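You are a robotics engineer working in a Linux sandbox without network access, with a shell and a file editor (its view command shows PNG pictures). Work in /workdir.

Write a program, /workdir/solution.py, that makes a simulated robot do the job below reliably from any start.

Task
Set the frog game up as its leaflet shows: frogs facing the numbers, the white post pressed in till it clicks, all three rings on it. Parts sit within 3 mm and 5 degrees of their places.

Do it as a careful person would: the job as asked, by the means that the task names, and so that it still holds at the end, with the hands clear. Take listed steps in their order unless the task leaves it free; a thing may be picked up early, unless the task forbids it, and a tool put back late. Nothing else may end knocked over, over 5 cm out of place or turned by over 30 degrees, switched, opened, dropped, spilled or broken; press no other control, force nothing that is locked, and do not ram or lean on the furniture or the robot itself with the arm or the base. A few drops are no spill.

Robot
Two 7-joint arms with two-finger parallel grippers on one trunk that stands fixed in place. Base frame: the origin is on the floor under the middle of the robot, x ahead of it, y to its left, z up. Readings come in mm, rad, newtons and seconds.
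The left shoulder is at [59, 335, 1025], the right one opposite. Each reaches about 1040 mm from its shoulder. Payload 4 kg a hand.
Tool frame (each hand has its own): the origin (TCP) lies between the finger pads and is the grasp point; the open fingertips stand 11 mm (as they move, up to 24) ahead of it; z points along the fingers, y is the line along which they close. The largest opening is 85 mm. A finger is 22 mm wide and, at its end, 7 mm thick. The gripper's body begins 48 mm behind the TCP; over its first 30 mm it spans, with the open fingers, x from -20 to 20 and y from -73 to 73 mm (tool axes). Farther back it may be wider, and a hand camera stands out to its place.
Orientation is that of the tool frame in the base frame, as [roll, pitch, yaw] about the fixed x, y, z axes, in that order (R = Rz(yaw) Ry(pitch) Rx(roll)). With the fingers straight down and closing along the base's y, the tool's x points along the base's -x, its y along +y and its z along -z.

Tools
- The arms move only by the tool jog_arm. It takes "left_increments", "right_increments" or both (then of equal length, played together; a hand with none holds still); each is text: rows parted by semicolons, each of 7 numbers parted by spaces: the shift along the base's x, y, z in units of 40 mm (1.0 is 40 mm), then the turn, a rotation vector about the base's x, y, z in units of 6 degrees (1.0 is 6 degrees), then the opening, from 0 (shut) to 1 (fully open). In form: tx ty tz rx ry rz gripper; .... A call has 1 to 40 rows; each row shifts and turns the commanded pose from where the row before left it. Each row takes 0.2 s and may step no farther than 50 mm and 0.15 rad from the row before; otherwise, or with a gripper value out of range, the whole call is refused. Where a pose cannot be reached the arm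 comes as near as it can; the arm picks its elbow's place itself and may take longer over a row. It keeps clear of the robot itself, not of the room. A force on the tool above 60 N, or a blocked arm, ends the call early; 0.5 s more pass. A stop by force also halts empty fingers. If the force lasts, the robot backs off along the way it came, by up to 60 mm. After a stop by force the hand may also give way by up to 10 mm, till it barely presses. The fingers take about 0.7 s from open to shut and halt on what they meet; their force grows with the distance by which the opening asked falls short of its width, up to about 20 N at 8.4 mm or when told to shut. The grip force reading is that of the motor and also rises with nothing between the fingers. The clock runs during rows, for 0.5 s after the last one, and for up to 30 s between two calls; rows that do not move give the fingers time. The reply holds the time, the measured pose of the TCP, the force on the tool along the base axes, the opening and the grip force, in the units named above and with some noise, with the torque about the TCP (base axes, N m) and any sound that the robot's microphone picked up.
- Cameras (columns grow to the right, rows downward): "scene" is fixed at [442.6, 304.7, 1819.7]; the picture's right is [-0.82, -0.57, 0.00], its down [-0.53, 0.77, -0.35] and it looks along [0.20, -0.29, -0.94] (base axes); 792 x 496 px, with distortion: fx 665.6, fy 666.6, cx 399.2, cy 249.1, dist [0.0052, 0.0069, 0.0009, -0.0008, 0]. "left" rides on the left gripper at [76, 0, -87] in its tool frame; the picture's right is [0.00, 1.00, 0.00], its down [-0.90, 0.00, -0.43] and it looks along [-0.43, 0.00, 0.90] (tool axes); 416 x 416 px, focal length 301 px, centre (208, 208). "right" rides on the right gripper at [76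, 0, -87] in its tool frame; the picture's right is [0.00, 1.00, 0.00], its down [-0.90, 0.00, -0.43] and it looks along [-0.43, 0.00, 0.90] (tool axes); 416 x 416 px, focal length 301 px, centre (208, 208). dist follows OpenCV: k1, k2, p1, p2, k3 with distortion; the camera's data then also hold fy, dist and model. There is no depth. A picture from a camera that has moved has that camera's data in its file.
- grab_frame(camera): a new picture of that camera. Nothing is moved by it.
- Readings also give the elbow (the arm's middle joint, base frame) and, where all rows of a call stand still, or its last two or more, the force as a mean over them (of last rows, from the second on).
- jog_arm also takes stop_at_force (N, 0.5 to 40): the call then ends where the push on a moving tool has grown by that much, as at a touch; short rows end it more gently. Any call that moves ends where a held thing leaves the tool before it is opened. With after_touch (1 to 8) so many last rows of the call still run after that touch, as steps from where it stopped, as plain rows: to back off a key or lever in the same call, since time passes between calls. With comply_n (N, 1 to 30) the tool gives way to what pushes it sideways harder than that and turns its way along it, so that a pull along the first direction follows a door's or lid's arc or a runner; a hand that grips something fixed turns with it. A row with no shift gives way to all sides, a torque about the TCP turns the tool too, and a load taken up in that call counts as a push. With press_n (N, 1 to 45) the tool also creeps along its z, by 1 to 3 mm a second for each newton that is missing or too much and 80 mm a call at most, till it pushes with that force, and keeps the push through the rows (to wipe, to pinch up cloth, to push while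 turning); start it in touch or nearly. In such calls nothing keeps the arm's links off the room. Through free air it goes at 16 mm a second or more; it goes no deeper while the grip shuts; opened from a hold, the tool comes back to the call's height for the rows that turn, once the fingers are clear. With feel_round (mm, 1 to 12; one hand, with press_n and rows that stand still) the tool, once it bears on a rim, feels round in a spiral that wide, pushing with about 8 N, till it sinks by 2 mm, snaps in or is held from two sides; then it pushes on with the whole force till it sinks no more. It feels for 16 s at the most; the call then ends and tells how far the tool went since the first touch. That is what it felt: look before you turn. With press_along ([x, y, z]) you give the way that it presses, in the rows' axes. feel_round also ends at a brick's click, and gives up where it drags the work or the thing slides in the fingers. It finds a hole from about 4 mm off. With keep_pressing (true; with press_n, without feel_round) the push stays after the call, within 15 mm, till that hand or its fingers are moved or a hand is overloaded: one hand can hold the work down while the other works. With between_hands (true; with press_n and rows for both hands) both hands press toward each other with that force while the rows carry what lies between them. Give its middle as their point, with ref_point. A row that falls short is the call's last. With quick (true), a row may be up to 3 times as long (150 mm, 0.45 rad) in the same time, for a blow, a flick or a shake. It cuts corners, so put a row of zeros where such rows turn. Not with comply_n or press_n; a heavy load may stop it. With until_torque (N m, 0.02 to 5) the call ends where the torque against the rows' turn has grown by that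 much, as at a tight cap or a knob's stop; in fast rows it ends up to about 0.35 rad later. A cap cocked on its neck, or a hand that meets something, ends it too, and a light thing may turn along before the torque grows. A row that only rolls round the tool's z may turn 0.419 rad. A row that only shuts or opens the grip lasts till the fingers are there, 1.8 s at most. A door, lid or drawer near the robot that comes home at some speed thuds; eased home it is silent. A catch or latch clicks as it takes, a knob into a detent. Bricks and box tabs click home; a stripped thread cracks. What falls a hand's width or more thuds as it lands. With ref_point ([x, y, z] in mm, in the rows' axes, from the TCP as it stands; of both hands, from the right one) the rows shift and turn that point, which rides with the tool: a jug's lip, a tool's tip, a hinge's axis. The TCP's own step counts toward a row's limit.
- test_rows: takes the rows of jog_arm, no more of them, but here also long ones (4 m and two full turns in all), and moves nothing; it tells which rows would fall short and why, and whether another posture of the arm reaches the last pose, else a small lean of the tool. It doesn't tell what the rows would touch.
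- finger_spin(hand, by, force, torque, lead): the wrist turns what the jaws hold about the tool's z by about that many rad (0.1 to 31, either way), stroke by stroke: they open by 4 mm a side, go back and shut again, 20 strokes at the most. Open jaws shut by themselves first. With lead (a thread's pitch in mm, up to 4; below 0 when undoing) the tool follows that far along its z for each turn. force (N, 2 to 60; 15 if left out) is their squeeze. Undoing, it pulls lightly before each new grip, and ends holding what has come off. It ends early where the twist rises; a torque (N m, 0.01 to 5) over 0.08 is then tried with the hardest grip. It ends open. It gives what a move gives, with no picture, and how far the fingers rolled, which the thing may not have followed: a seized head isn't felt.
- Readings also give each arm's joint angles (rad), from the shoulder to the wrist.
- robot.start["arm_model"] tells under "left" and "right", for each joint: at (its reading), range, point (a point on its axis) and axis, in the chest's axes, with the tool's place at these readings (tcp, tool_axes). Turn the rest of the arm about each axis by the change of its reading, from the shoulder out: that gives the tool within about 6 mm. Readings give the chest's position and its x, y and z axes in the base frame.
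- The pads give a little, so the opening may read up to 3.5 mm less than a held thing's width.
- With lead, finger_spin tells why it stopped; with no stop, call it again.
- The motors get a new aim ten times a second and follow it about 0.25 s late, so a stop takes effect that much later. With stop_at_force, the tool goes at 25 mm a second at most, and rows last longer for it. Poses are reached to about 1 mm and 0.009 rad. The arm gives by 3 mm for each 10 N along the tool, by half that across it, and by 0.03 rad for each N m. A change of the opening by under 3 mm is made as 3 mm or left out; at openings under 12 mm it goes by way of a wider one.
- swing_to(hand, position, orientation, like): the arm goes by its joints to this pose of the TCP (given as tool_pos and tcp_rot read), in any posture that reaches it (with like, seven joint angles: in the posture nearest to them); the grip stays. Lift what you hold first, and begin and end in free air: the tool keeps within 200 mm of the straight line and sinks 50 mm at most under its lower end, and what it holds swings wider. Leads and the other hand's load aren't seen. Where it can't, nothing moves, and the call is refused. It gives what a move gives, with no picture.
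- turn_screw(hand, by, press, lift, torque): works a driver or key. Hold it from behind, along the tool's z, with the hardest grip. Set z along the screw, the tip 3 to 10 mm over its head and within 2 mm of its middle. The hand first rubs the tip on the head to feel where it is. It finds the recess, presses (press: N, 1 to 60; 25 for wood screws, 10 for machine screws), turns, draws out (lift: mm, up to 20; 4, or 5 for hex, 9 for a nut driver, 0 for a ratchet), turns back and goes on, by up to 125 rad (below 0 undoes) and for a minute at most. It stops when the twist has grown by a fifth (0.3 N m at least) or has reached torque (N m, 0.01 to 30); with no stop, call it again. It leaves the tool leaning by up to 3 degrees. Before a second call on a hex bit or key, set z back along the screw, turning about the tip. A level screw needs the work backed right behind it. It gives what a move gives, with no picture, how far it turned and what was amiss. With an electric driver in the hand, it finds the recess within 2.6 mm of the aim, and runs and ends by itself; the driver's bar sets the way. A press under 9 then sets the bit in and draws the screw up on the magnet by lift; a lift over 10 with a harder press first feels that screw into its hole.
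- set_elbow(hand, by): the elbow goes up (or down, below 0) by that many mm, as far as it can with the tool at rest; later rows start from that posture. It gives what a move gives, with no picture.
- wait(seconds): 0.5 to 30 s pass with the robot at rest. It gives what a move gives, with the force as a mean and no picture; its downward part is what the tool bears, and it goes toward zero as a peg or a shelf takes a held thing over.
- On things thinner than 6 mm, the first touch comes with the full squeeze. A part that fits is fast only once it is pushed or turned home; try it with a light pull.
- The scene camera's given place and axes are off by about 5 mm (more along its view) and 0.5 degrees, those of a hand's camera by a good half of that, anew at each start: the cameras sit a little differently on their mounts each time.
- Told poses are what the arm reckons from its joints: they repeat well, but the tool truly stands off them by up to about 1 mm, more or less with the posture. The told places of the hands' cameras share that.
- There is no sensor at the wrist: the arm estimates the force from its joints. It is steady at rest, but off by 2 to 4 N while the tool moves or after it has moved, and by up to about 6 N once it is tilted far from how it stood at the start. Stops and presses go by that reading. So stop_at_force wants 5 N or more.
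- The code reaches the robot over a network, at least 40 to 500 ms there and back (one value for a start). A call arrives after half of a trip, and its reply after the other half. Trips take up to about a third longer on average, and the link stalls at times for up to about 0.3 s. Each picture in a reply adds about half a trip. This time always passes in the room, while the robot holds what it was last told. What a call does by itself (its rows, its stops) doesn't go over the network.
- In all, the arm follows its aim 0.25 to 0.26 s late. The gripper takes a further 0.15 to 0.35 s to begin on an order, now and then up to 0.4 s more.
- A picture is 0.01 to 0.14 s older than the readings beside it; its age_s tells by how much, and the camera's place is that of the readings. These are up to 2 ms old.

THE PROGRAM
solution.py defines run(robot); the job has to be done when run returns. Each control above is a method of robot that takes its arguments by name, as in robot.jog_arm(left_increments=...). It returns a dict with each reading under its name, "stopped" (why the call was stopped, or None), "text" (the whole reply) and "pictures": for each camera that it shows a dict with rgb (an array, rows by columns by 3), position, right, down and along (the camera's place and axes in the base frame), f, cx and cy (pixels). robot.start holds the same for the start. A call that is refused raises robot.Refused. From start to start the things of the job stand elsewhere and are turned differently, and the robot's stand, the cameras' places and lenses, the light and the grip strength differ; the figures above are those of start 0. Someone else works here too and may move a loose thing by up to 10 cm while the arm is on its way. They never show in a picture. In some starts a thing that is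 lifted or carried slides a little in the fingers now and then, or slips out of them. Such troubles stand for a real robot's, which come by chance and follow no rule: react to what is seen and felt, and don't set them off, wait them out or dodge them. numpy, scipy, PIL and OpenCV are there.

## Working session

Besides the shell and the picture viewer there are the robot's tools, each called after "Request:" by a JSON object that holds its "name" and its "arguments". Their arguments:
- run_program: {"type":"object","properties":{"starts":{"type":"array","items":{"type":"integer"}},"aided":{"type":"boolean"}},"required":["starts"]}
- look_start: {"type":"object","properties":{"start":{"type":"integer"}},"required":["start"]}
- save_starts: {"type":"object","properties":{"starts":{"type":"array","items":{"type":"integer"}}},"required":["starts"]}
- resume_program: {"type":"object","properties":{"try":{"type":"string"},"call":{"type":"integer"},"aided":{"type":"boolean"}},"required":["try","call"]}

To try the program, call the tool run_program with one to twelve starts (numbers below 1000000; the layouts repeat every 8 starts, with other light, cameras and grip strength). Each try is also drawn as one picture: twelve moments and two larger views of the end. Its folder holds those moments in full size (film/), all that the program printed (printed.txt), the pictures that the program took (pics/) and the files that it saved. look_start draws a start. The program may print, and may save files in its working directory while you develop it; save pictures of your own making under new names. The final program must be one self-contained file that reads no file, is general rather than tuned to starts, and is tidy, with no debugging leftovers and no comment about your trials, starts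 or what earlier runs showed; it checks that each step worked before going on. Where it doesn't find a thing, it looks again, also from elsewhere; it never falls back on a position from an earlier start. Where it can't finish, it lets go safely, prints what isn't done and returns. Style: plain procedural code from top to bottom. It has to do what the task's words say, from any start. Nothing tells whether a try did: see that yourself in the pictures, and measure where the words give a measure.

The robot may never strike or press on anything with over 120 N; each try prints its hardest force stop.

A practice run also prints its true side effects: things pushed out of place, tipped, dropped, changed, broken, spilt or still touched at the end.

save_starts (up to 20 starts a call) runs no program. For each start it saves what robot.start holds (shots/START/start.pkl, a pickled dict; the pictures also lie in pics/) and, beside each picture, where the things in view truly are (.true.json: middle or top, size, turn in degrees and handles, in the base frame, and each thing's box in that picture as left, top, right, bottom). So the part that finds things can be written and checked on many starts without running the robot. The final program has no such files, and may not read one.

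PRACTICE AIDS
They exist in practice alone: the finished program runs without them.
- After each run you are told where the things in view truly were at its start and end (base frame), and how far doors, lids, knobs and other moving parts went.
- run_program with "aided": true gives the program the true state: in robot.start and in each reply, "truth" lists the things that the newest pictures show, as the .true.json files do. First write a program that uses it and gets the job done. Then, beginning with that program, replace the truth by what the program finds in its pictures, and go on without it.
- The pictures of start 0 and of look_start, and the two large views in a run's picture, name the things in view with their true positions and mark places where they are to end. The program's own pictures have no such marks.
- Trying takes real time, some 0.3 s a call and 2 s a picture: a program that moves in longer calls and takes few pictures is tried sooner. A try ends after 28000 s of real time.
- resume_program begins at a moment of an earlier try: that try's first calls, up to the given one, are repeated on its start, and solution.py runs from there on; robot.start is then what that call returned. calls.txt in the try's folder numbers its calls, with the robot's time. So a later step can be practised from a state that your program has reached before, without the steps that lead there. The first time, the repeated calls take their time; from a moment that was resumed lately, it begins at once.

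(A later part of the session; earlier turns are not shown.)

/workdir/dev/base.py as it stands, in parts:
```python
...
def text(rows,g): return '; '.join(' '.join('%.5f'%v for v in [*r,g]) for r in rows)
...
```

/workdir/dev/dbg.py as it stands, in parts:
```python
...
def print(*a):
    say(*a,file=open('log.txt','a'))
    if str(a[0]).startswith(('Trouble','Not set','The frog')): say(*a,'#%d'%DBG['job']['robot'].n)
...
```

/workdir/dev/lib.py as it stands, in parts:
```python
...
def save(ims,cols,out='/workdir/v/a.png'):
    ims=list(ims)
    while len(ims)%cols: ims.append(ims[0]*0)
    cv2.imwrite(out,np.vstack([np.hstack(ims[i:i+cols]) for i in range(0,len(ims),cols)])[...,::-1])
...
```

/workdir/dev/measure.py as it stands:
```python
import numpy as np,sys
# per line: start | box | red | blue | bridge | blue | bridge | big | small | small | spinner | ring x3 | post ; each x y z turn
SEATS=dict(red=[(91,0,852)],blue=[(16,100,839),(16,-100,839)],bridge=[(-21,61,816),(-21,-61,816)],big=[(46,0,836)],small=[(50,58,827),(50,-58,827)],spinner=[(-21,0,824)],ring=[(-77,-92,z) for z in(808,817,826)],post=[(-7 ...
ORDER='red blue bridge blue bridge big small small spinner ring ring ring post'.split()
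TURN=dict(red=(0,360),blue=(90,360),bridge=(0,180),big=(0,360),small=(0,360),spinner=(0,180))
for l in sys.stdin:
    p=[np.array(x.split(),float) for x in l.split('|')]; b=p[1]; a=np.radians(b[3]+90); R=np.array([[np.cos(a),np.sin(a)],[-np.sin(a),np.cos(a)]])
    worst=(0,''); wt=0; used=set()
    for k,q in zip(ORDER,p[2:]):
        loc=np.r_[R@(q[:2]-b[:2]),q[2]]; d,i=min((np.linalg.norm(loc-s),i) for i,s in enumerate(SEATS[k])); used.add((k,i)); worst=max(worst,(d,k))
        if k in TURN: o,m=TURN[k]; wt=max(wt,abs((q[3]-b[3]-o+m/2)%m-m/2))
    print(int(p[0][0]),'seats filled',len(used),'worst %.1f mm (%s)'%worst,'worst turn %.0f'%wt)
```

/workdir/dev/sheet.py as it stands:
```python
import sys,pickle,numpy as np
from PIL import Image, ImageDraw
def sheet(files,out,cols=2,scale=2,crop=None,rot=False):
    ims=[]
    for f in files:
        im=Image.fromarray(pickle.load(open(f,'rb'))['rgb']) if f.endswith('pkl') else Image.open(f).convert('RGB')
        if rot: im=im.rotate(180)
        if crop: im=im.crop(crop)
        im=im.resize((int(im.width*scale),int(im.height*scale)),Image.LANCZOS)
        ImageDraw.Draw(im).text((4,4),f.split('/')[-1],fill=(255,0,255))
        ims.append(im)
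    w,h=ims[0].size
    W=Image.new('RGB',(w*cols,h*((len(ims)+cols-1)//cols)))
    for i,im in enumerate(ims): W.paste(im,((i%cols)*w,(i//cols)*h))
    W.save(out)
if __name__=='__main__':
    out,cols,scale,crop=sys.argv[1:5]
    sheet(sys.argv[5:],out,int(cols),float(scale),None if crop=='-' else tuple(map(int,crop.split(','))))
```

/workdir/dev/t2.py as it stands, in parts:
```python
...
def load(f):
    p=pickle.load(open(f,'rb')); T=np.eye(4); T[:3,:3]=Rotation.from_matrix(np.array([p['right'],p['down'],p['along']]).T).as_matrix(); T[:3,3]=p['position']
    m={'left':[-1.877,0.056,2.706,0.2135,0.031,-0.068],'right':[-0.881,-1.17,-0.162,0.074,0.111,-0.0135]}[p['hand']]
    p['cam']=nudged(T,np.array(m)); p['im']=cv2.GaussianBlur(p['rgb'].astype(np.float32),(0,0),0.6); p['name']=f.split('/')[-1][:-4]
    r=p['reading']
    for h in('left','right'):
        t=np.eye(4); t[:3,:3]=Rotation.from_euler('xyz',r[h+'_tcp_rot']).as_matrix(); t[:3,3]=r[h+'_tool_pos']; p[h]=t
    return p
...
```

```bash
cd /workdir; cmp solution.py runs/042_start99/solution.py && echo same; python dev/measure.py <<'E'
99|696 -25 786 -105|784 -48 852 -105|739 68 839 -15|661 -78 816 -105|686 -125 839 -15|692 40 816 -105|741 -37 836 -106|730 -94 827 -105|760 18 827 -105|676 -20 824 -105|598 -94 808 0|599 -95 826 0|598 -94 817 0|598 -94 822 0
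100|694 -23 786 -104|783 -45 852 -104|686 -124 839 -14|660 -77 816 -104|735 70 839 -14|689 41 816 -104|739 -35 836 -104|729 -92 827 -104|757 21 827 -104|674 -18 824 -104|598 -94 808 0|598 -94 817 0|598 -94 826 0|597 -94 822 0
101|702 -35 786 -79|791 -17 852 -79|698 67 839 11|670 21 816 -79|738 -129 839 11|694 -98 816 -79|747 -25 836 -78|763 -82 827 -79|740 32 827 -79|682 -40 824 -79|645 -141 808 0|646 -141 817 0|645 -140 826 0|645 -140 822 0
102|693 -45 786 -94|784 -52 852 -94|701 -146 839 -4|668 -104 816 -94|717 53 839 -4|677 18 816 -95|739 -49 836 -95|748 8 827 -95|739 -107 827 -94|672 -44 824 -95|609 -132 817 0|610 -132 808 0|610 -132 826 0|609 -131 822 0
103|734 -21 786 -105|823 -45 852 -105|776 71 839 -15|730 43 816 -105|724 -122 839 -15|698 -75 816 75|779 -33 836 -105|798 21 827 -105|768 -90 827 -105|714 -16 824 -105|637 -91 817 0|638 -91 808 0|636 -91 826 0|636 -90 822 0
104|697 -23 786 -109|783 -53 852 -110|745 67 839 -19|698 42 816 -109|679 -122 839 -19|657 -73 816 71|740 -38 836 -109|764 16 827 -110|725 -94 827 -110|677 -17 824 -109|594 -85 817 0|594 -85 808 0|594 -84 826 0|594 -84 822 0
105|675 -29 786 -79|765 -12 852 -79|711 -124 839 11|643 27 816 -79|672 72 839 11|667 -94 816 -79|720 -20 836 -79|736 -77 827 -79|714 37 827 -79|655 -35 824 -79|618 -135 808 0|619 -136 817 0|619 -136 826 0|618 -135 822 0
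106|697 -17 786 -108|784 -45 852 -108|681 -116 839 -18|697 48 816 -108|744 74 839 -18|659 -68 816 -108|741 -31 836 -108|727 -87 827 -109|763 23 827 -108|677 -10 824 -108|596 -80 826 0|596 -80 808 0|596 -81 817 0|595 -80 822 0
108|695 -11 786 -99|784 -25 852 -99|695 -112 839 -9|664 -67 816 -99|727 86 839 -9|684 53 816 -99|740 -18 836 -99|735 -76 827 -99|754 38 827 -100|674 -8 824 -99|606 -90 808 0|605 -90 817 0|605 -89 826 0|604 -89 822 0
109|702 -37 786 -79|792 -20 852 -79|700 64 839 11|671 19 816 -79|737 -132 839 11|694 -101 816 -79|748 -28 836 -79|741 29 827 -79|763 -84 827 -80|682 -42 824 -79|646 -144 808 0|645 -144 817 0|645 -143 826 0|644 -142 822 0
110|696 -46 786 -95|786 -54 852 -95|703 -147 839 -5|669 -104 816 -95|721 53 839 -5|680 17 816 -95|741 -50 836 -95|751 7 827 -95|740 -108 827 -96|675 -45 824 -95|611 -131 817 0|610 -131 808 0|613 -131 826 0|611 -131 822 0
E
F=""; for s in $(seq 99 110); do f=$(ls runs/042_start$s/pics/*_right.png | sort | tail -1); cp $f v/s$s.png; F="$F v/s$s.png"; done; python dev/sheet.py v/a.png 4 0.9 - $F; ls runs/042_start107/pics | grep png | sed 's/.png//; s/_left/l/; s/_right/r/' | tr '\n' ' ' | fold -w 220; echo; sed -n 8,150p src/60_plan.py; sed -n 208,300p src/60_plan.py
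```

```text
same
99 seats filled 13 worst 1.8 mm (blue) worst turn 1
100 seats filled 13 worst 1.3 mm (blue) worst turn 0
101 seats filled 13 worst 2.3 mm (ring) worst turn 1
102 seats filled 13 worst 1.7 mm (small) worst turn 1
103 seats filled 13 worst 2.4 mm (ring) worst turn 0
104 seats filled 13 worst 1.1 mm (bridge) worst turn 1
105 seats filled 13 worst 2.8 mm (ring) worst turn 0
106 seats filled 13 worst 1.2 mm (bridge) worst turn 1
108 seats filled 13 worst 1.5 mm (ring) worst turn 1
109 seats filled 13 worst 2.8 mm (ring) worst turn 1
110 seats filled 13 worst 1.7 mm (ring) worst turn 1
000l 000r 000_scene 006l 008l 011l 017r 021r 024r 029l 032l 038l 042r 045r 050r 054l 060l 062l 066l 068l 078l 079r 082l 083r 089l 090r 093l 094r 098l 108l 109r 112l 113r 119l 120r 124l 125r 128l 134l 136l 138l 141r 144r 
146r 149l 151l 154l 159l 168l 169r 172l 173r 178l 179r 183l 184r 187l 196l 197r 200l 201r 206l 207r 210l 211r 215r 228l 230l 232l 234r 237r 240r 242r 244r 246r 250r 252r 254r 259r 261r 263r 266r 274r 275l 278r 279l 284r 
285l 289r 290l 296l 300l 302l 304r 307r 309r 314l 317l 319l 321r 324r 327r 331l 334l 336l 339r 342r 344r 348l 352l 354l 356r 359r 361r 366l 369l 371l 373r 376r 378r 
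@lru_cache(None)
def grips_for(kind):
    """Tool poses in a standing part's frame at which the fingers hold it; costs; widths."""
    part = KINDS[kind]
    grips, costs = [], []
    for side, lean, (spot, room) in product(part["sides"], range(-20, 66, 5), part["holds"]):
        sine, cosine = abs(np.sin(np.radians(lean))), np.cos(np.radians(lean))
        inside_edge = min(11, 0.45 * (room - 1.5) / (sine + 1e-6))
        inside_tip = min(14, (room - 1.5 - inside_edge * sine) / cosine)
        offset = (np.sign(lean) * (11 - inside_edge), 0, inside_tip - finger_reach(part["width"]))
        grips.append(frame(spot, side, lean) @ FINGERS_DOWN @ frame(offset))
        costs.append(((lean - 25) / 25) ** 2 + (spot[0] / 15) ** 2 + (spot[1] / 40) ** 2
                     + 3 * ("frog" in kind and side == 0))
    return np.array(grips), np.array(costs), np.full(len(costs), part["width"])


@lru_cache(None)
def grips_all_round(kind):
    """The like for a part that may lie any way: a group of tool poses for each direction."""
    part, points, (middle, radius) = KINDS[kind], skin(KINDS[kind]["solids"], 2), size_of(kind)
    tips = radius * np.array(list(product(np.linspace(-1, 1, 17), [0], np.linspace(-1, 1, 33))))
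    pinches = {(part["sides"][0], part["width"]), part.get("across")} - {None}
    groups = []
    for (side, width), flip, lean in product(pinches, (0, 180), range(0, 360, 5)):
        tool = frame(middle * UP, side + flip, lean) @ FINGERS_DOWN
        local, rough = apply(inv(tool), points), apply(inv(tool), part_skin(kind))
        outer = local[abs(local[:, 1]) > width / 2 - 0.8]
        outer = outer[::len(outer) // 500 + 1]
        aside, behind = abs(outer[:, 0] - tips[:, :1]), tips[:, 2:] - outer[:, 2]
        in_the_way = (abs(outer[:, 1]) > width / 2 + 0.8) & (behind > -1) & (aside < 12)
        at_palm = (abs(rough[:, 0] - tips[:, :1]) < 24) & (tips[:, 2:] - rough[:, 2] > 55)
        gripped = (aside < 9.5) & (behind > 1.5) & (behind < 36)
        area = gripped.sum(1) * ~in_the_way.any(1) * ~at_palm.any(1)
        lever = norm((gripped @ outer)[:, ::2], axis=1) / np.maximum(area, 1)
        share = area / max(gripped.sum(1).max(), 1)
        grips = shifted([tool] * len(tips), (tips - finger_reach(width) * UP) @ tool[:3, :3].T)
        groups.append((grips, np.where(share > 0.12, 2 * (1 - share) + lever / 20, np.inf), width))
    return groups


@lru_cache(None)
def grips_between(kind, *levels):
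    """The best grip from each direction that keeps the hand over some level planes."""
    found = []
    for grips, costs, width in grips_all_round(kind):
        points = np.vstack([hand_skin(int(width)), hand_skin(int(width) + PLAYS[1])])
        for level in np.array(levels):
            rises = level @ grips
            lowest = rises[:, 3] + (points @ rises[0, :3]).min()
            costs = np.where(lowest > 1.5, costs + 3 * abs(1 + rises[0, 2]) ** 1.5, np.inf)
        found.append((grips[costs.argmin()], costs.min(), width))
    grips, costs, widths = map(np.array, zip(*found))
    return grips[costs < np.inf], costs[costs < np.inf], widths[costs < np.inf]


def ground_plane(job, name, pose):
    """The plane that a part at a pose rests on or sticks in, in the part's own frame."""
    lowest = apply(pose, corners_of(name))[:, 2].min()
    height = max(lowest, job["table"] + ground(job, name, pose[:3, 3]))
    return tuple(np.round(pose[2] - (0, 0, 0, height), 3))


def grip_options(job, name, start, goal, usual=True):
    """Cost, hand, grip, width and end pose of all ways that are in reach, the cheapest first."""
    if usual and stands(start) and stands(goal):
        grips, costs, widths = grips_for(kind_of(name))
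    else:
        grips, costs, widths = grips_between(
            kind_of(name), ground_plane(job, name, start), ground_plane(job, name, goal))
    picks = start @ grips
    options = []
    for hand in SIDE:
        taking = costs + strain(job, hand, raised(picks, 20))
        taking += ramp(-SIDE[hand] * picks[:, 1, 3], 0, 200) + ODD_GRIP_COST * (not usual)
        if np.all(taking == np.inf):
            continue
        for twin in facts(name)["twins"] if stands(goal) else [0]:
            end = goal @ frame(yaw=twin)
            total = taking + strain(job, hand, raised(end @ grips, 25))
            total += angle_between(picks[:, :3, 0], (end @ grips)[:, :3, 0]) / 120
            options += [(total[i], hand, grips[i], int(widths[i]), end)
                        for i in np.flatnonzero(total < np.inf)]
    return sorted(options, key=lambda option: option[0])


def least_cost(job, name, start, goal):
    """A quick estimate for choose_grip that leaves obstacles out."""
    options = grip_options(job, name, start, goal)
    return options[0][0] if options else np.inf


def way_free(job, heights, pose, opening):
    return all(clear(job, heights, backed(pose, distance), hand_skin(opening), 0.5)
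               for distance in ((0,) if abs(pose[2, 1]) < 0.1 else (0, 15, 30, 55)))


def choose_grip(job, name, start, goal, usual=True):
    """The best way to bring a part from the start to the goal with the hand clear at both ends."""
    best = dict(cost=np.inf)
    options = grip_options(job, name, start, goal, usual)
    if not options:
        return best
    around = relief(job, solids_of(job, set(standing(job)) - {name}))
    own = [placed(pose, facts(name)["solids"]) if stands(pose) else [] for pose in (start, goal)]
    before, after = (widened(np.maximum(around, relief(job, solids)), 2) for solids in own)
    roomy = widened(around, 7)
    for cost, hand, grip, width, end in options:
        if cost >= best["cost"]:
            break
        pick, put = start @ grip, end @ grip
        openings = [width + play for play in PLAYS]
        to_take = [gap for gap in openings if way_free(job, before, pick, gap)]
        to_leave = [gap for gap in openings if way_free(job, after, put, gap)]
        if not to_take or not to_leave:
            continue
        cost += (openings[-1] - to_take[-1]) / 5
        for pose in (pick, put):
            cost += 1.5 * ramp(headroom(roomy, pose, hand_skin(openings[0])), 0, -8)
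        if cost < best["cost"]:
            best = dict(name=name, hand=hand, grip=grip, end=end, cost=cost,
                        width=width, to_take=to_take[-1], to_leave=to_leave[0])
    if best["cost"] == np.inf and usual and stands(start) and stands(goal):
        return choose_grip(job, name, start, goal, usual=False)
    return best


def true_cost(job, name, start, goal):
    return choose_grip(job, name, start, goal)["cost"]


def loose(job, kind):
    return [name for name in names_of(kind) if name in standing(job) and name not in job["seated"]]


def step_cost(job, name, start, goal, cost_of):
    """About what it costs to bring a part to its goal, with a new grip on the way if need be."""
    cost = cost_of(job, name, start, goal)
    if cost < 2 + REGRIP_COST:
        return cost
    ends = [min(cost_of(job, name, pose, pose), 60) for pose in (start, goal)]
    return min(cost, 2 + REGRIP_COST + sum(ends) / 2)




def free_places(job, name, rest):
    """Poses on the table at which a part, tilted like the pose `rest`, has room around it."""
    heights = widened(relief(job, solids_of(job, set(job["poses"]) - {name})), 20)
    points, twins = part_skin(kind_of(name)), facts(name)["twins"] if stands(rest) else [0]
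    rest = shifted(rest, -apply(rest, size_of(name)[0]))
    height = job["table"] - apply(rest, corners_of(name))[:, 2].min()
    grid = product(range(530, 800, 40), range(-360, 361, 45), range(0, 360 // len(twins), 30))
    places = [frame((x, y, height), yaw) @ rest for x, y, yaw in grid]
    return [place for place in places if clear(job, heights, place, points, -1)
            and apply(place, points)[:, 0].min() > WORK_AREA[0][0] + 30]


def righting_rests(name):
    """The tilts at which a part that is let go comes to stand."""
    tilt = facts(name).get("rights")
    leaning = product((tilt, -tilt), ("pitch", "roll")) if tilt else []
    return [np.eye(4)] + [frame(**{axis: angle}) for angle, axis in leaning]


def stopover(job, name, rests, goal=None):
    """The best way to set a part down for a new grip: for the goal, or else to stand it up."""
    start = job["poses"][name]

    def total(place, cost_of):
        cost = cost_of(job, name, start, place)
        if cost == np.inf:
            return cost
        if goal is not None:
            return cost + REGRIP_COST + cost_of(job, name, upright(job, name, place), goal)
        ends = [laid(job, name, frame(place[:3, 3], yaw) @ rest)
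                for yaw in range(0, 360, 90) for rest in righting_rests(name)]
        onward = min(cost_of(job, name, place, end) for end in ends)
        return cost + min(onward, 10 + tilt_of(place) / 10)

    places = [place for rest in rests for place in sorted(
        free_places(job, name, rest), key=lambda place: total(place, least_cost))[:20]]
    return cheapest(dict(choose_grip(job, name, start, place), cost=total(place, true_cost),
                         aim="table") for place in places)


def rough_way(job, name):
    """Any grip about the middle of a hemmed-in part, which will turn in it as it likes."""
    pose, ways = job["poses"][name], []
    points = apply(pose, part_skin(kind_of(name)))
    middle, bottom, top = points.mean(0), points[:, 2].min(), points[:, 2].max()
    heights = widened(relief(job, solids_of(job, set(standing(job)) - {name})), 2)
    for yaw, lean, tips in product(range(0, 360, 15), range(-45, 46, 15), (bottom + 2, middle[2])):
        pick = frame(middle, yaw, lean) @ FINGERS_DOWN
        opening = int(2 * abs(apply(inv(pick), points)[:, 1]).max()) + PLAYS[0]
        fingers = apply(pick, hand_skin(10))
        rise = tips - fingers[:, 2].min()
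        pads = fingers[fingers[:, 2] + rise < top].mean(0)
        pick = shifted(pick, (*(middle - pads)[:2], rise))
        if opening <= WIDE_OPEN and way_free(job, heights, pick, opening):
            ways += [dict(name=name, hand=hand, grip=inv(pose) @ pick, end=pose, aim="aside",
                          cost=strain(job, hand, pick) + (opening + abs(lean)) / 20 + tips - bottom,
                          width=8, to_take=opening, to_leave=opening) for hand in SIDE]
    return cheapest(ways)


def cheapest(ways):
    return min(ways, key=lambda way: way["cost"], default=dict(cost=np.inf))


def next_way(job, kind, seat):
    """How to take a part for a seat: straight there, or first to a place on the table."""
    goal = job["poses"]["box"] @ seat
    poses = {name: job["poses"][name] for name in loose(job, kind)}
    if not poses:
        raise RuntimeError(f"no loose {kind} is to be seen")
    best = cheapest(dict(choose_grip(job, name, pose, goal), aim="seat")
                    for name, pose in poses.items())
    if best["cost"] > 3 + REGRIP_COST:
        best = cheapest([best] + [
            stopover(job, name, [np.eye(4)] if stands(pose) else righting_rests(name), goal)
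            for name, pose in poses.items()])
    if best["cost"] == np.inf:
        best = cheapest(stopover(job, name, [pose, *ON_ITS_SIDE])
                        for name, pose in poses.items() if not stands(pose))
    if best["cost"] == np.inf:
        best = cheapest(rough_way(job, name) for name in poses if "board" not in name)
    if best["cost"] == np.inf:
        raise RuntimeError(f"no grip brings a {kind} to its seat")
    return best
```

View /workdir/v/a.png

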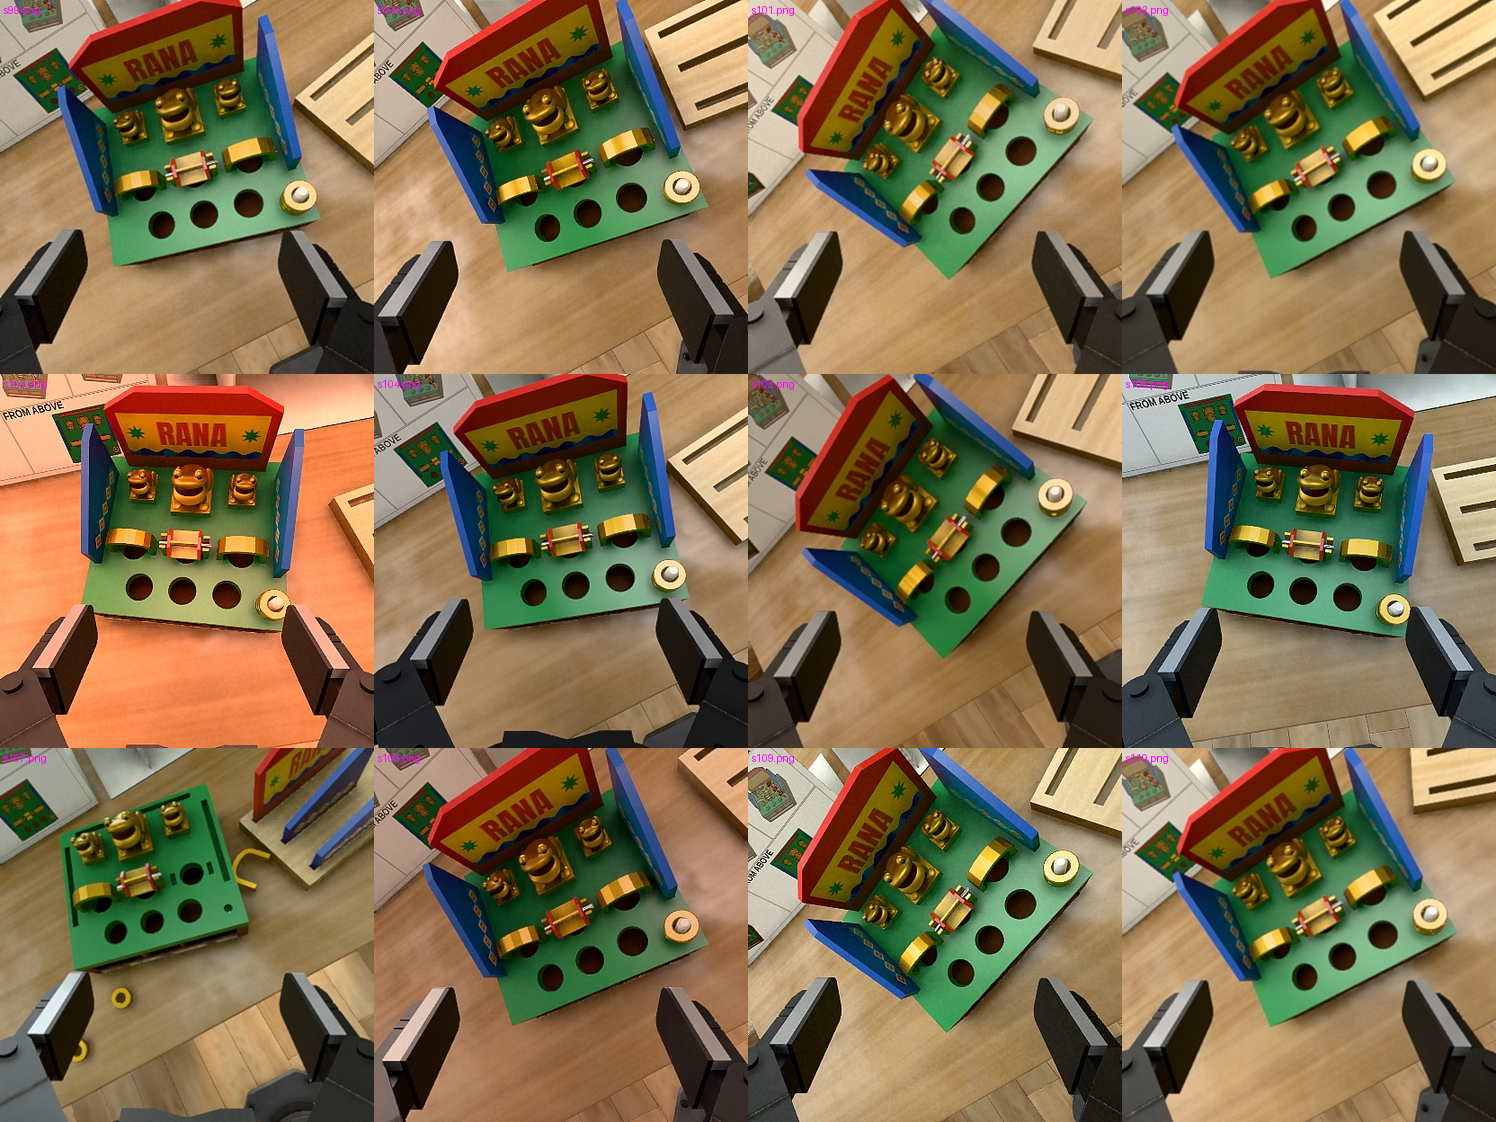

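```bash
cd /workdir && cmp solution.py runs/042_start99/solution.py && echo same-as-tested; cat src/*.py | cmp - solution.py && echo same-as-src; wc -l solution.py; python -m py_compile solution.py && echo compiles; grep -nE "open\(|pickle|truth|imwrite|\.save\(|np\.load|start [0-9]+|TODO|DEBUG" solution.py | head; ls runs | tail -14
```

```text
same-as-tested
same-as-src
2058 solution.py
compiles
041_start93
041_start94
042_start100
042_start101
042_start102
042_start103
042_start104
042_start105
042_start106
042_start107
042_start108
042_start109
042_start110
042_start99
```

```bash
cd /workdir && for d in runs/042_*; do echo "== $d"; cat $d/printed.txt | tail -25; done
```

```text
== runs/042_start100
The frog game is set up.
== runs/042_start101
The frog game is set up.
== runs/042_start102
Trouble: the post is not where it was.
The frog game is set up.
== runs/042_start103
The frog game is set up.
== runs/042_start104
The frog game is set up.
== runs/042_start105
Trouble: the bridge 1 slipped out of the fingers.
Trouble: the blue board 1 is not where it was.
Trouble: the ring 1 slipped out of the fingers.
Trouble: the ring 1 did not go into its seat.
The frog game is set up.
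== runs/042_start106
The frog game is set up.
== runs/042_start107
Trouble: the big frog is not where it was.
Trouble: the bridge 1 slipped out of the fingers.
Trouble: no grip brings a bridge to its seat.
Trouble: no grip brings a bridge to its seat.
Trouble: no grip brings a bridge to its seat.
Trouble: no grip brings a bridge to its seat.
Trouble: no grip brings a bridge to its seat.
Trouble: no grip brings a bridge to its seat.
Not set up: bridge, red board, blue board, blue board, post, ring, ring, ring, the post's click
== runs/042_start108
Trouble: the box is not where it was.
Trouble: the blue board 1 is not where it was.
Trouble: the post is not where it was.
The frog game is set up.
== runs/042_start109
The frog game is set up.
== runs/042_start110
The frog game is set up.
== runs/042_start99
Trouble: the fingers missed the ring 2.
The frog game is set up.
```

```bash
cd /workdir/runs/042_start108 && ls; ls film; ls pics | grep png | tr '\n' ' '; echo; wc -l calls.txt; cut -c1-150 calls.txt | head -70
```

```text
calls.txt
film
film.png
pics
printed.txt
solution.py
00_0s.png
01_50s.png
02_107s.png
03_202s.png
04_257s.png
05_377s.png
06_491s.png
07_679s.png
08_848s.png
09_1190s.png
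10_1392s.png
11_1616s.png
000_left.png 000_right.png 000_scene.png 006_left.png 008_left.png 011_left.png 015_right.png 019_right.png 022_right.png 027_left.png 030_left.png 036_left.png 040_right.png 043_right.png 048_right.png 052_left.png 058_left.png 060_left.png 064_left.png 067_left.png 076_left.png 077_right.png 085_right.png 087_right.png 090_right.png 092_right.png 095_right.png 097_right.png 102_right.png 104_right.png 107_right.png 112_right.png 114_right.png 117_right.png 122_right.png 124_right.png 126_right.png 131_right.png 133_right.png 135_right.png 139_right.png 145_right.png 148_right.png 151_right.png 156_left.png 157_right.png 160_left.png 161_right.png 166_left.png 167_right.png 170_left.png 171_right.png 175_left.png 183_left.png 184_right.png 188_left.png 189_right.png 196_left.png 197_right.png 200_left.png 201_right.png 205_left.png 213_left.png 214_right.png 218_left.png 219_right.png 224_left.png 225_right.png 228_left.png 229_right.png 232_left.png 241_left.png 242_right.png 245_left.png 246_right.png 251_left.png 252_right.png 256_left.png 257_right.png 260_right.png 270_right.png 271_left.png 274_right.png 275_left.png 280_right.png 281_left.png 284_right.png 285_left.png 289_right.png 298_right.png 299_left.png 302_right.png 303_left.png 308_right.png 309_left.png 312_right.png 313_left.png 317_right.png 325_right.png 326_left.png 329_right.png 330_left.png 335_right.png 336_left.png 340_right.png 341_left.png 345_right.png 350_left.png 352_left.png 354_left.png 357_right.png 360_right.png 362_right.png 364_right.png 366_right.png 368_right.png 373_right.png 381_right.png 382_left.png 385_right.png 386_left.png 394_right.png 395_left.png 398_right.png 399_left.png 402_right.png 410_right.png 411_left.png 415_right.png 416_left.png 421_right.png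 422_left.png 425_right.png 426_left.png 429_right.png 434_left.png 436_left.png 438_left.png 441_right.png 444_right.png 446_right.png 448_right.png 450_right.png 452_right.png 457_right.png 465_right.png 466_left.png 469_right.png 470_left.png 477_right.png 478_left.png 487_left.png 496_left.png 497_right.png 500_left.png 501_right.png 508_left.png 509_right.png 512_left.png 521_left.png 522_right.png 525_left.png 526_right.png 533_left.png 534_right.png 537_left.png 546_left.png 547_right.png 550_left.png 551_right.png 558_left.png 559_right.png 562_left.png 566_right.png 
516 calls.txt
1 9.3 s jog_arm
2 10.7 s jog_arm
3 15.1 s jog_arm
4 15.5 s grab_frame
5 19.3 s jog_arm
6 19.6 s grab_frame
7 23.3 s jog_arm
8 23.7 s grab_frame
9 33.0 s jog_arm
10 36.5 s jog_arm
11 36.9 s grab_frame
12 42.5 s jog_arm
13 46.0 s jog_arm
14 46.4 s grab_frame
15 50.1 s jog_arm
16 50.5 s grab_frame
17 85.9 s jog_arm
18 92.0 s jog_arm
19 92.4 s grab_frame
20 100.1 s jog_arm
21 100.5 s grab_frame
22 106.6 s jog_arm
23 111.2 s swing_to
24 117.0 s jog_arm
25 117.4 s grab_frame
26 123.7 s jog_arm
27 129.6 s jog_arm
28 129.9 s grab_frame
29 138.0 s jog_arm
30 138.4 s grab_frame
31 145.2 s jog_arm
32 149.2 s swing_to
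33 154.8 s jog_arm
34 155.2 s grab_frame
35 190.9 s jog_arm
36 196.9 s jog_arm
37 197.3 s grab_frame
38 199.7 s jog_arm
39 202.0 s jog_arm
40 204.7 s jog_arm
41 208.9 s jog_arm
42 209.3 s grab_frame
43 211.7 s jog_arm
44 212.1 s grab_frame
45 215.3 s jog_arm
46 219.4 s jog_arm
47 219.8 s grab_frame
48 226.7 s jog_arm
49 227.2 s grab_frame
50 228.8 s jog_arm
51 232.0 s jog_arm
52 233.5 s jog_arm
53 236.0 s jog_arm
54 238.1 s jog_arm
55 244.4 s jog_arm
56 250.9 s jog_arm
57 251.3 s grab_frame
58 251.9 s grab_frame
59 255.6 s jog_arm
60 257.5 s jog_arm
61 260.6 s jog_arm
62 267.4 s jog_arm
63 275.0 s jog_arm
64 275.4 s grab_frame
65 283.6 s jog_arm
66 284.0 s grab_frame
67 290.6 s jog_arm
68 291.0 s grab_frame
69 305.9 s jog_arm
70 306.2 s grab_frame
```

View /workdir/runs/042_start108/film.png

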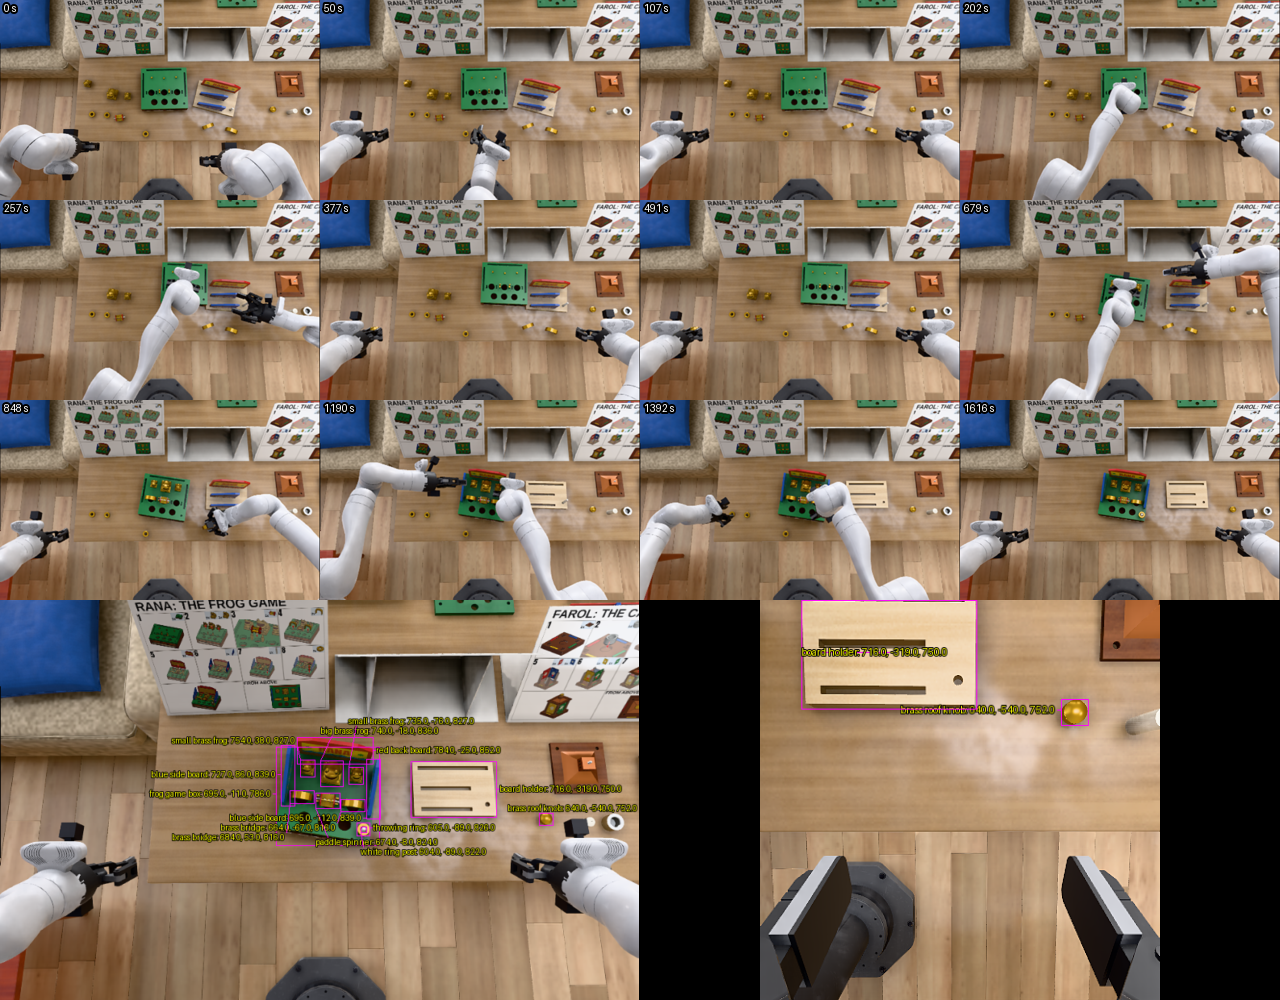

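```bash
cd /workdir/runs/042_start108 && python - <<'E'
from PIL import Image, ImageDraw
import json
names=['036_left','040_right','043_right','048_right','052_left','058_left','060_left','064_left']
names=['027_left','030_left','036_left','040_right','043_right','048_right','052_left','058_left','060_left','064_left','067_left','076_left']
M=Image.new('RGB',(4*416,3*416))
for i,n in enumerate(names):
    im=Image.open(f'pics/{n}.png').convert('RGB'); d=ImageDraw.Draw(im); d.text((4,4),n,fill=(255,0,255))
    M.paste(im,((i%4)*416,(i//4)*416))
    try:
        j=json.load(open(f'pics/{n}.json')); print(n,{k:j[k] for k in j if k in('position','t','age_s')})
    except Exception as e: print(n,e)
M.save('/workdir/v/b108.png')
E
grep -n "def drag_box" -A75 /workdir/solution.py | head -130
```

```text
027_left {'position': [537.9, -60.7, 1003.6], 'age_s': 0.111}
030_left {'position': [729.2, 173.4, 989.4], 'age_s': 0.119}
036_left {'position': [708.8, -8.9, 1034.6], 'age_s': 0.11}
040_right {'position': [573.2, 32.1, 1034.4], 'age_s': 0.102}
043_right {'position': [728.6, -192.4, 989.7], 'age_s': 0.102}
048_right {'position': [709.4, -7.7, 1034.7], 'age_s': 0.096}
052_left {'position': [725.2, -9.8, 981.9], 'age_s': 0.108}
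058_left {'position': [690.1, -16.8, 912.0], 'age_s': 0.118}
060_left {'position': [683.2, -22.8, 912.2], 'age_s': 0.116}
064_left {'position': [679.6, -29.3, 981.7], 'age_s': 0.114}
067_left {'position': [806.5, 366.9, 935.0], 'age_s': 0.09}
076_left {'position': [758.0, -100.3, 977.2], 'age_s': 0.093}
1926:def drag_box(job):
1927-    """Slides the box to its best place, with a finger in each outer front hole."""
1928-    box, place = job["poses"]["box"], best_box_place(job)
1929-    if close(place, box, 2, 1):
1930-        return
1931-    grip = frame((-68, 0, -9), 180, 10) @ FINGERS_DOWN @ frame((0, 0, -finger_reach(65)))
1932-    hand = min(free_hands(job), key=lambda hand: strain(job, hand, [box, place] @ grip).sum())
1933-    job["opening"][hand] = WIDE_OPEN
1934-    travel(job, hand, raised(box @ grip, 70))
1935-    confirm(job, hand, "box")
1936-    box = job["poses"]["box"]
1937-    slide(job, hand, raised(box @ grip, 20), 10)
1938-    if slide(job, hand, box @ grip, 4, stop_at_force=12) or abs(set_opening(job, hand, 0) - 67) > 9:
1939-        raise RuntimeError("the fingers missed the holes of the box")
1940-    for _ in range(3):
1941-        grip = inv(box) @ tool_pose(job, hand)
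1942-        follow(job, hand, [pose @ grip for pose in line(box, place, 3) + [place]])
1943-        put_at(job, "box", upright(job, "box", tool_pose(job, hand) @ inv(grip)))
1944-        views = [take_view(job, hand)]
1945-        put_at(job, "box", scan(job, views, "box", job["poses"]["box"], 12, 2, range(-9, 10))[1])
1946-        fit(job, views, {"box": ON_TABLE})
1947-        box = job["poses"]["box"]
1948-        if close(box, place, 3, 1.5):
1949-            break
1950-    set_opening(job, hand, 80)
1951-    lift(job, hand, 70)
1952-    confirm(job, hand, "box")
1953-
1954-
1955-def drag_holder(job, way):
1956-    """Slides the holder by one of the boards that stand in it."""
1957-    name, hand = way["name"], way["hand"]
1958-    before = {rider: job["poses"][rider] for rider in ["holder", *in_holder(job)]}
1959-    grasp(job, way)
1960-    grip = inv(before[name]) @ tool_pose(job, hand)
1961-    follow(job, hand, [pose @ grip for pose in line(before[name], way["end"], 3) + [way["end"]]])
1962-    motion = tool_pose(job, hand) @ inv(grip) @ inv(before[name])
1963-    for rider, pose in before.items():
1964-        put_at(job, rider, frame((*(motion @ pose)[:2, 3], pose[2, 3]), heading(motion @ pose)))
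1965-    release(job, hand)
1966-    lift(job, hand, 40)
1967-    confirm(job, hand, name)
1968-
1969-
1970-# ---------------------------------------------------------------- the job
1971-
1972-TRIES_A_STEP = 6
1973-
1974-
1975-def begin(robot):
1976-    """The notes before the first look. The table's height is a guess till it is measured."""
1977-    chest, axes = np.array(robot.start["chest position"]), np.array(robot.start["chest axes"])
1978-    return {"robot": robot, "now": robot.start, "table": chest[2] - 285,
1979-            "shoulder": {hand: chest + (59, 335 * SIDE[hand], 0) @ axes for hand in SIDE},
1980-            "opening": dict.fromkeys(SIDE, WIDE_OPEN), "lenses": dict.fromkeys(SIDE, np.eye(4)),
1981-            "gains": {}, "poses": {}, "seated": {}, "held": {}, "clicked": False,
1982-            "first seen": {}, "last seen": {}, "examined": {}}
1983-
1984-
1985-def prepare(job, kind, seat):
1986-    """Does what has to be done before the part for a seat is taken."""
1987-    if kind == "red board" and kind in in_holder(job):
1988-        if true_cost(job, kind, job["poses"][kind], job["poses"][kind]) == np.inf:
1989-            drag_holder(job, holder_way(job, job["poses"]["box"] @ seat))
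1990-    if kind == "ring" and not job["clicked"]:
1991-        click_post(job)
1992-
1993-
1994-def assemble(job):
1995-    """Does the leaflet's open steps in their order."""
1996-    for _ in range(3 * len(STEPS)):
1997-        if not open_steps(job):
1998-            return
1999-        if not job["held"]:
2000-            prepare(job, *open_steps(job)[0])
2001-            take(job, next_way(job, *open_steps(job)[0]))
```

View /workdir/v/b108.png

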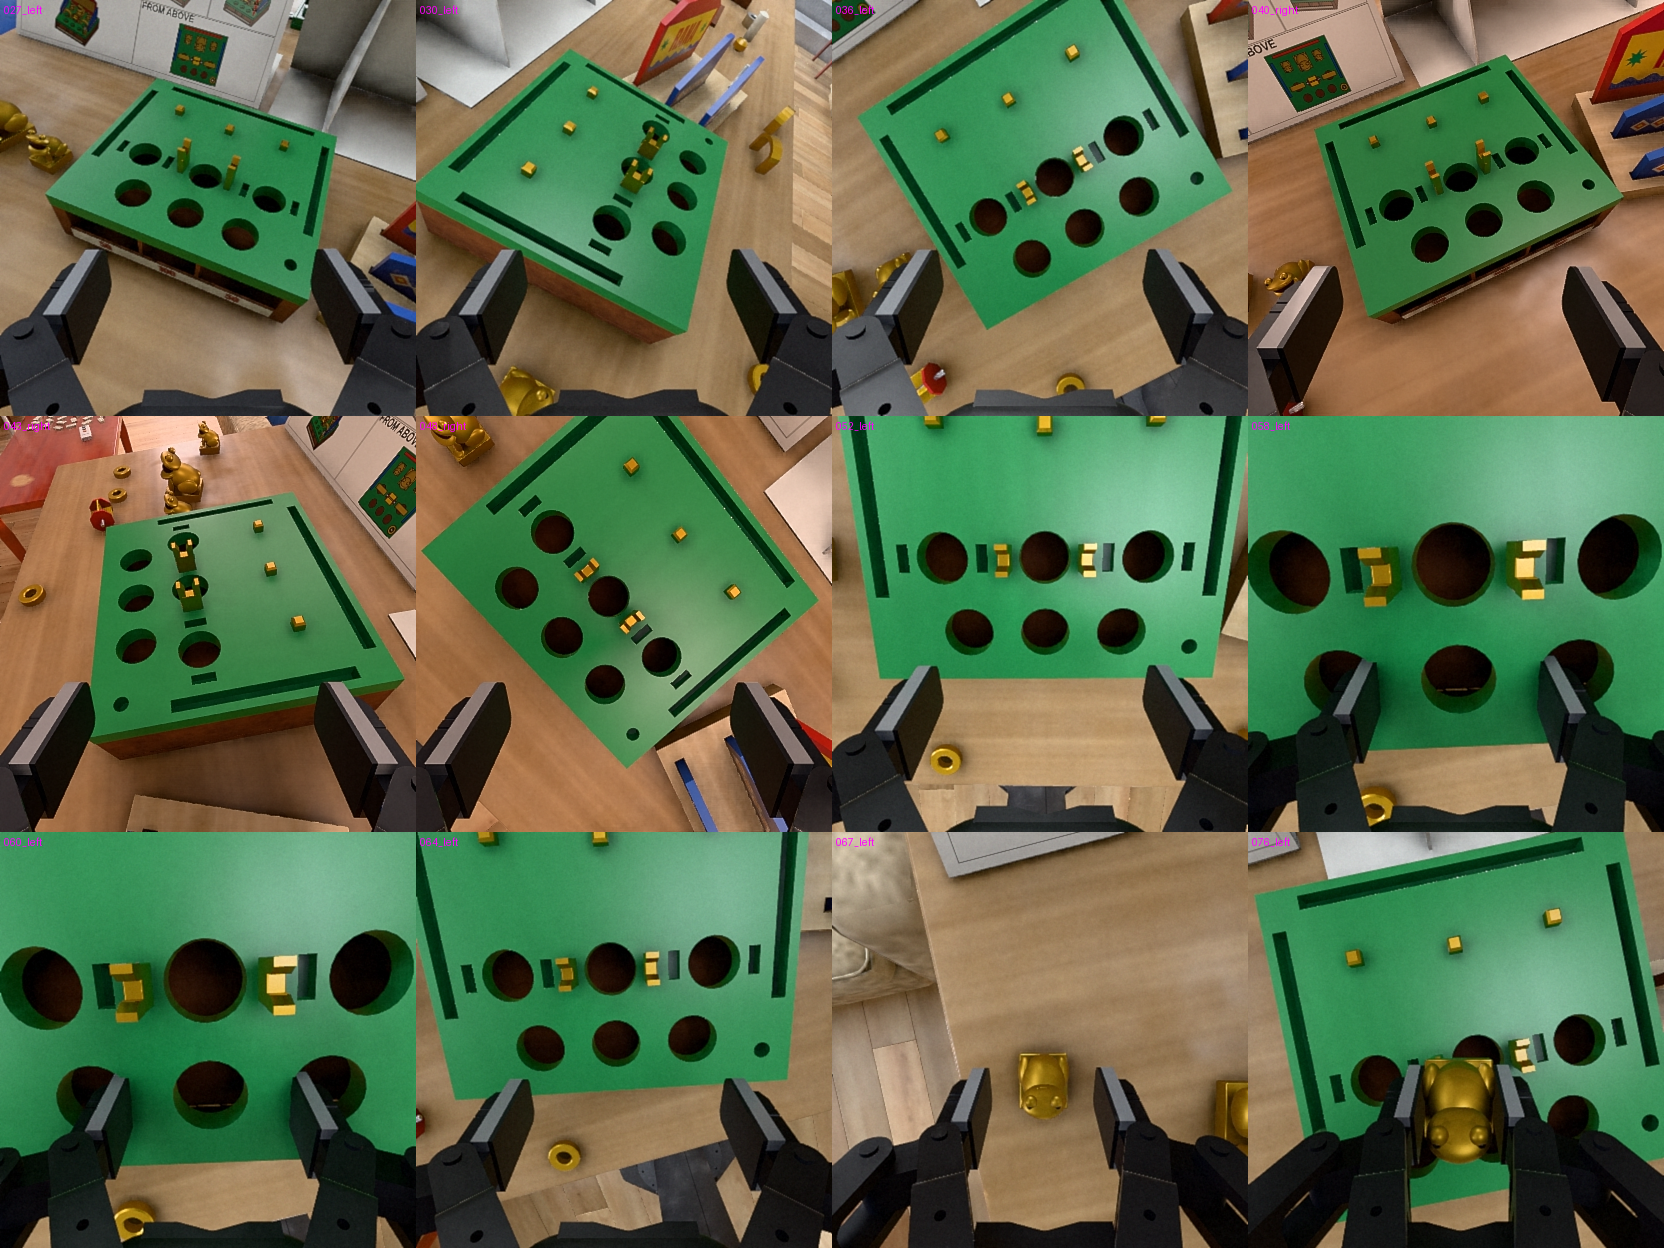

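```bash
cd /workdir/runs/042_start108 && python - <<'E'
from PIL import Image, ImageDraw
ims=[Image.open(p).convert('RGB') for p in ['film/03_202s.png','film/04_257s.png','film/05_377s.png']]
print([i.size for i in ims])
w,h=ims[0].size
M=Image.new('RGB',(2*w,h+max(h,416)))
M.paste(ims[0],(0,0));M.paste(ims[1],(w,0));M.paste(ims[2],(0,h))
M.paste(Image.open('pics/077_right.png').convert('RGB'),(w,h))
M.save('/workdir/v/c108.png')
E
```

```text
[(640, 400), (640, 400), (640, 400)]
```

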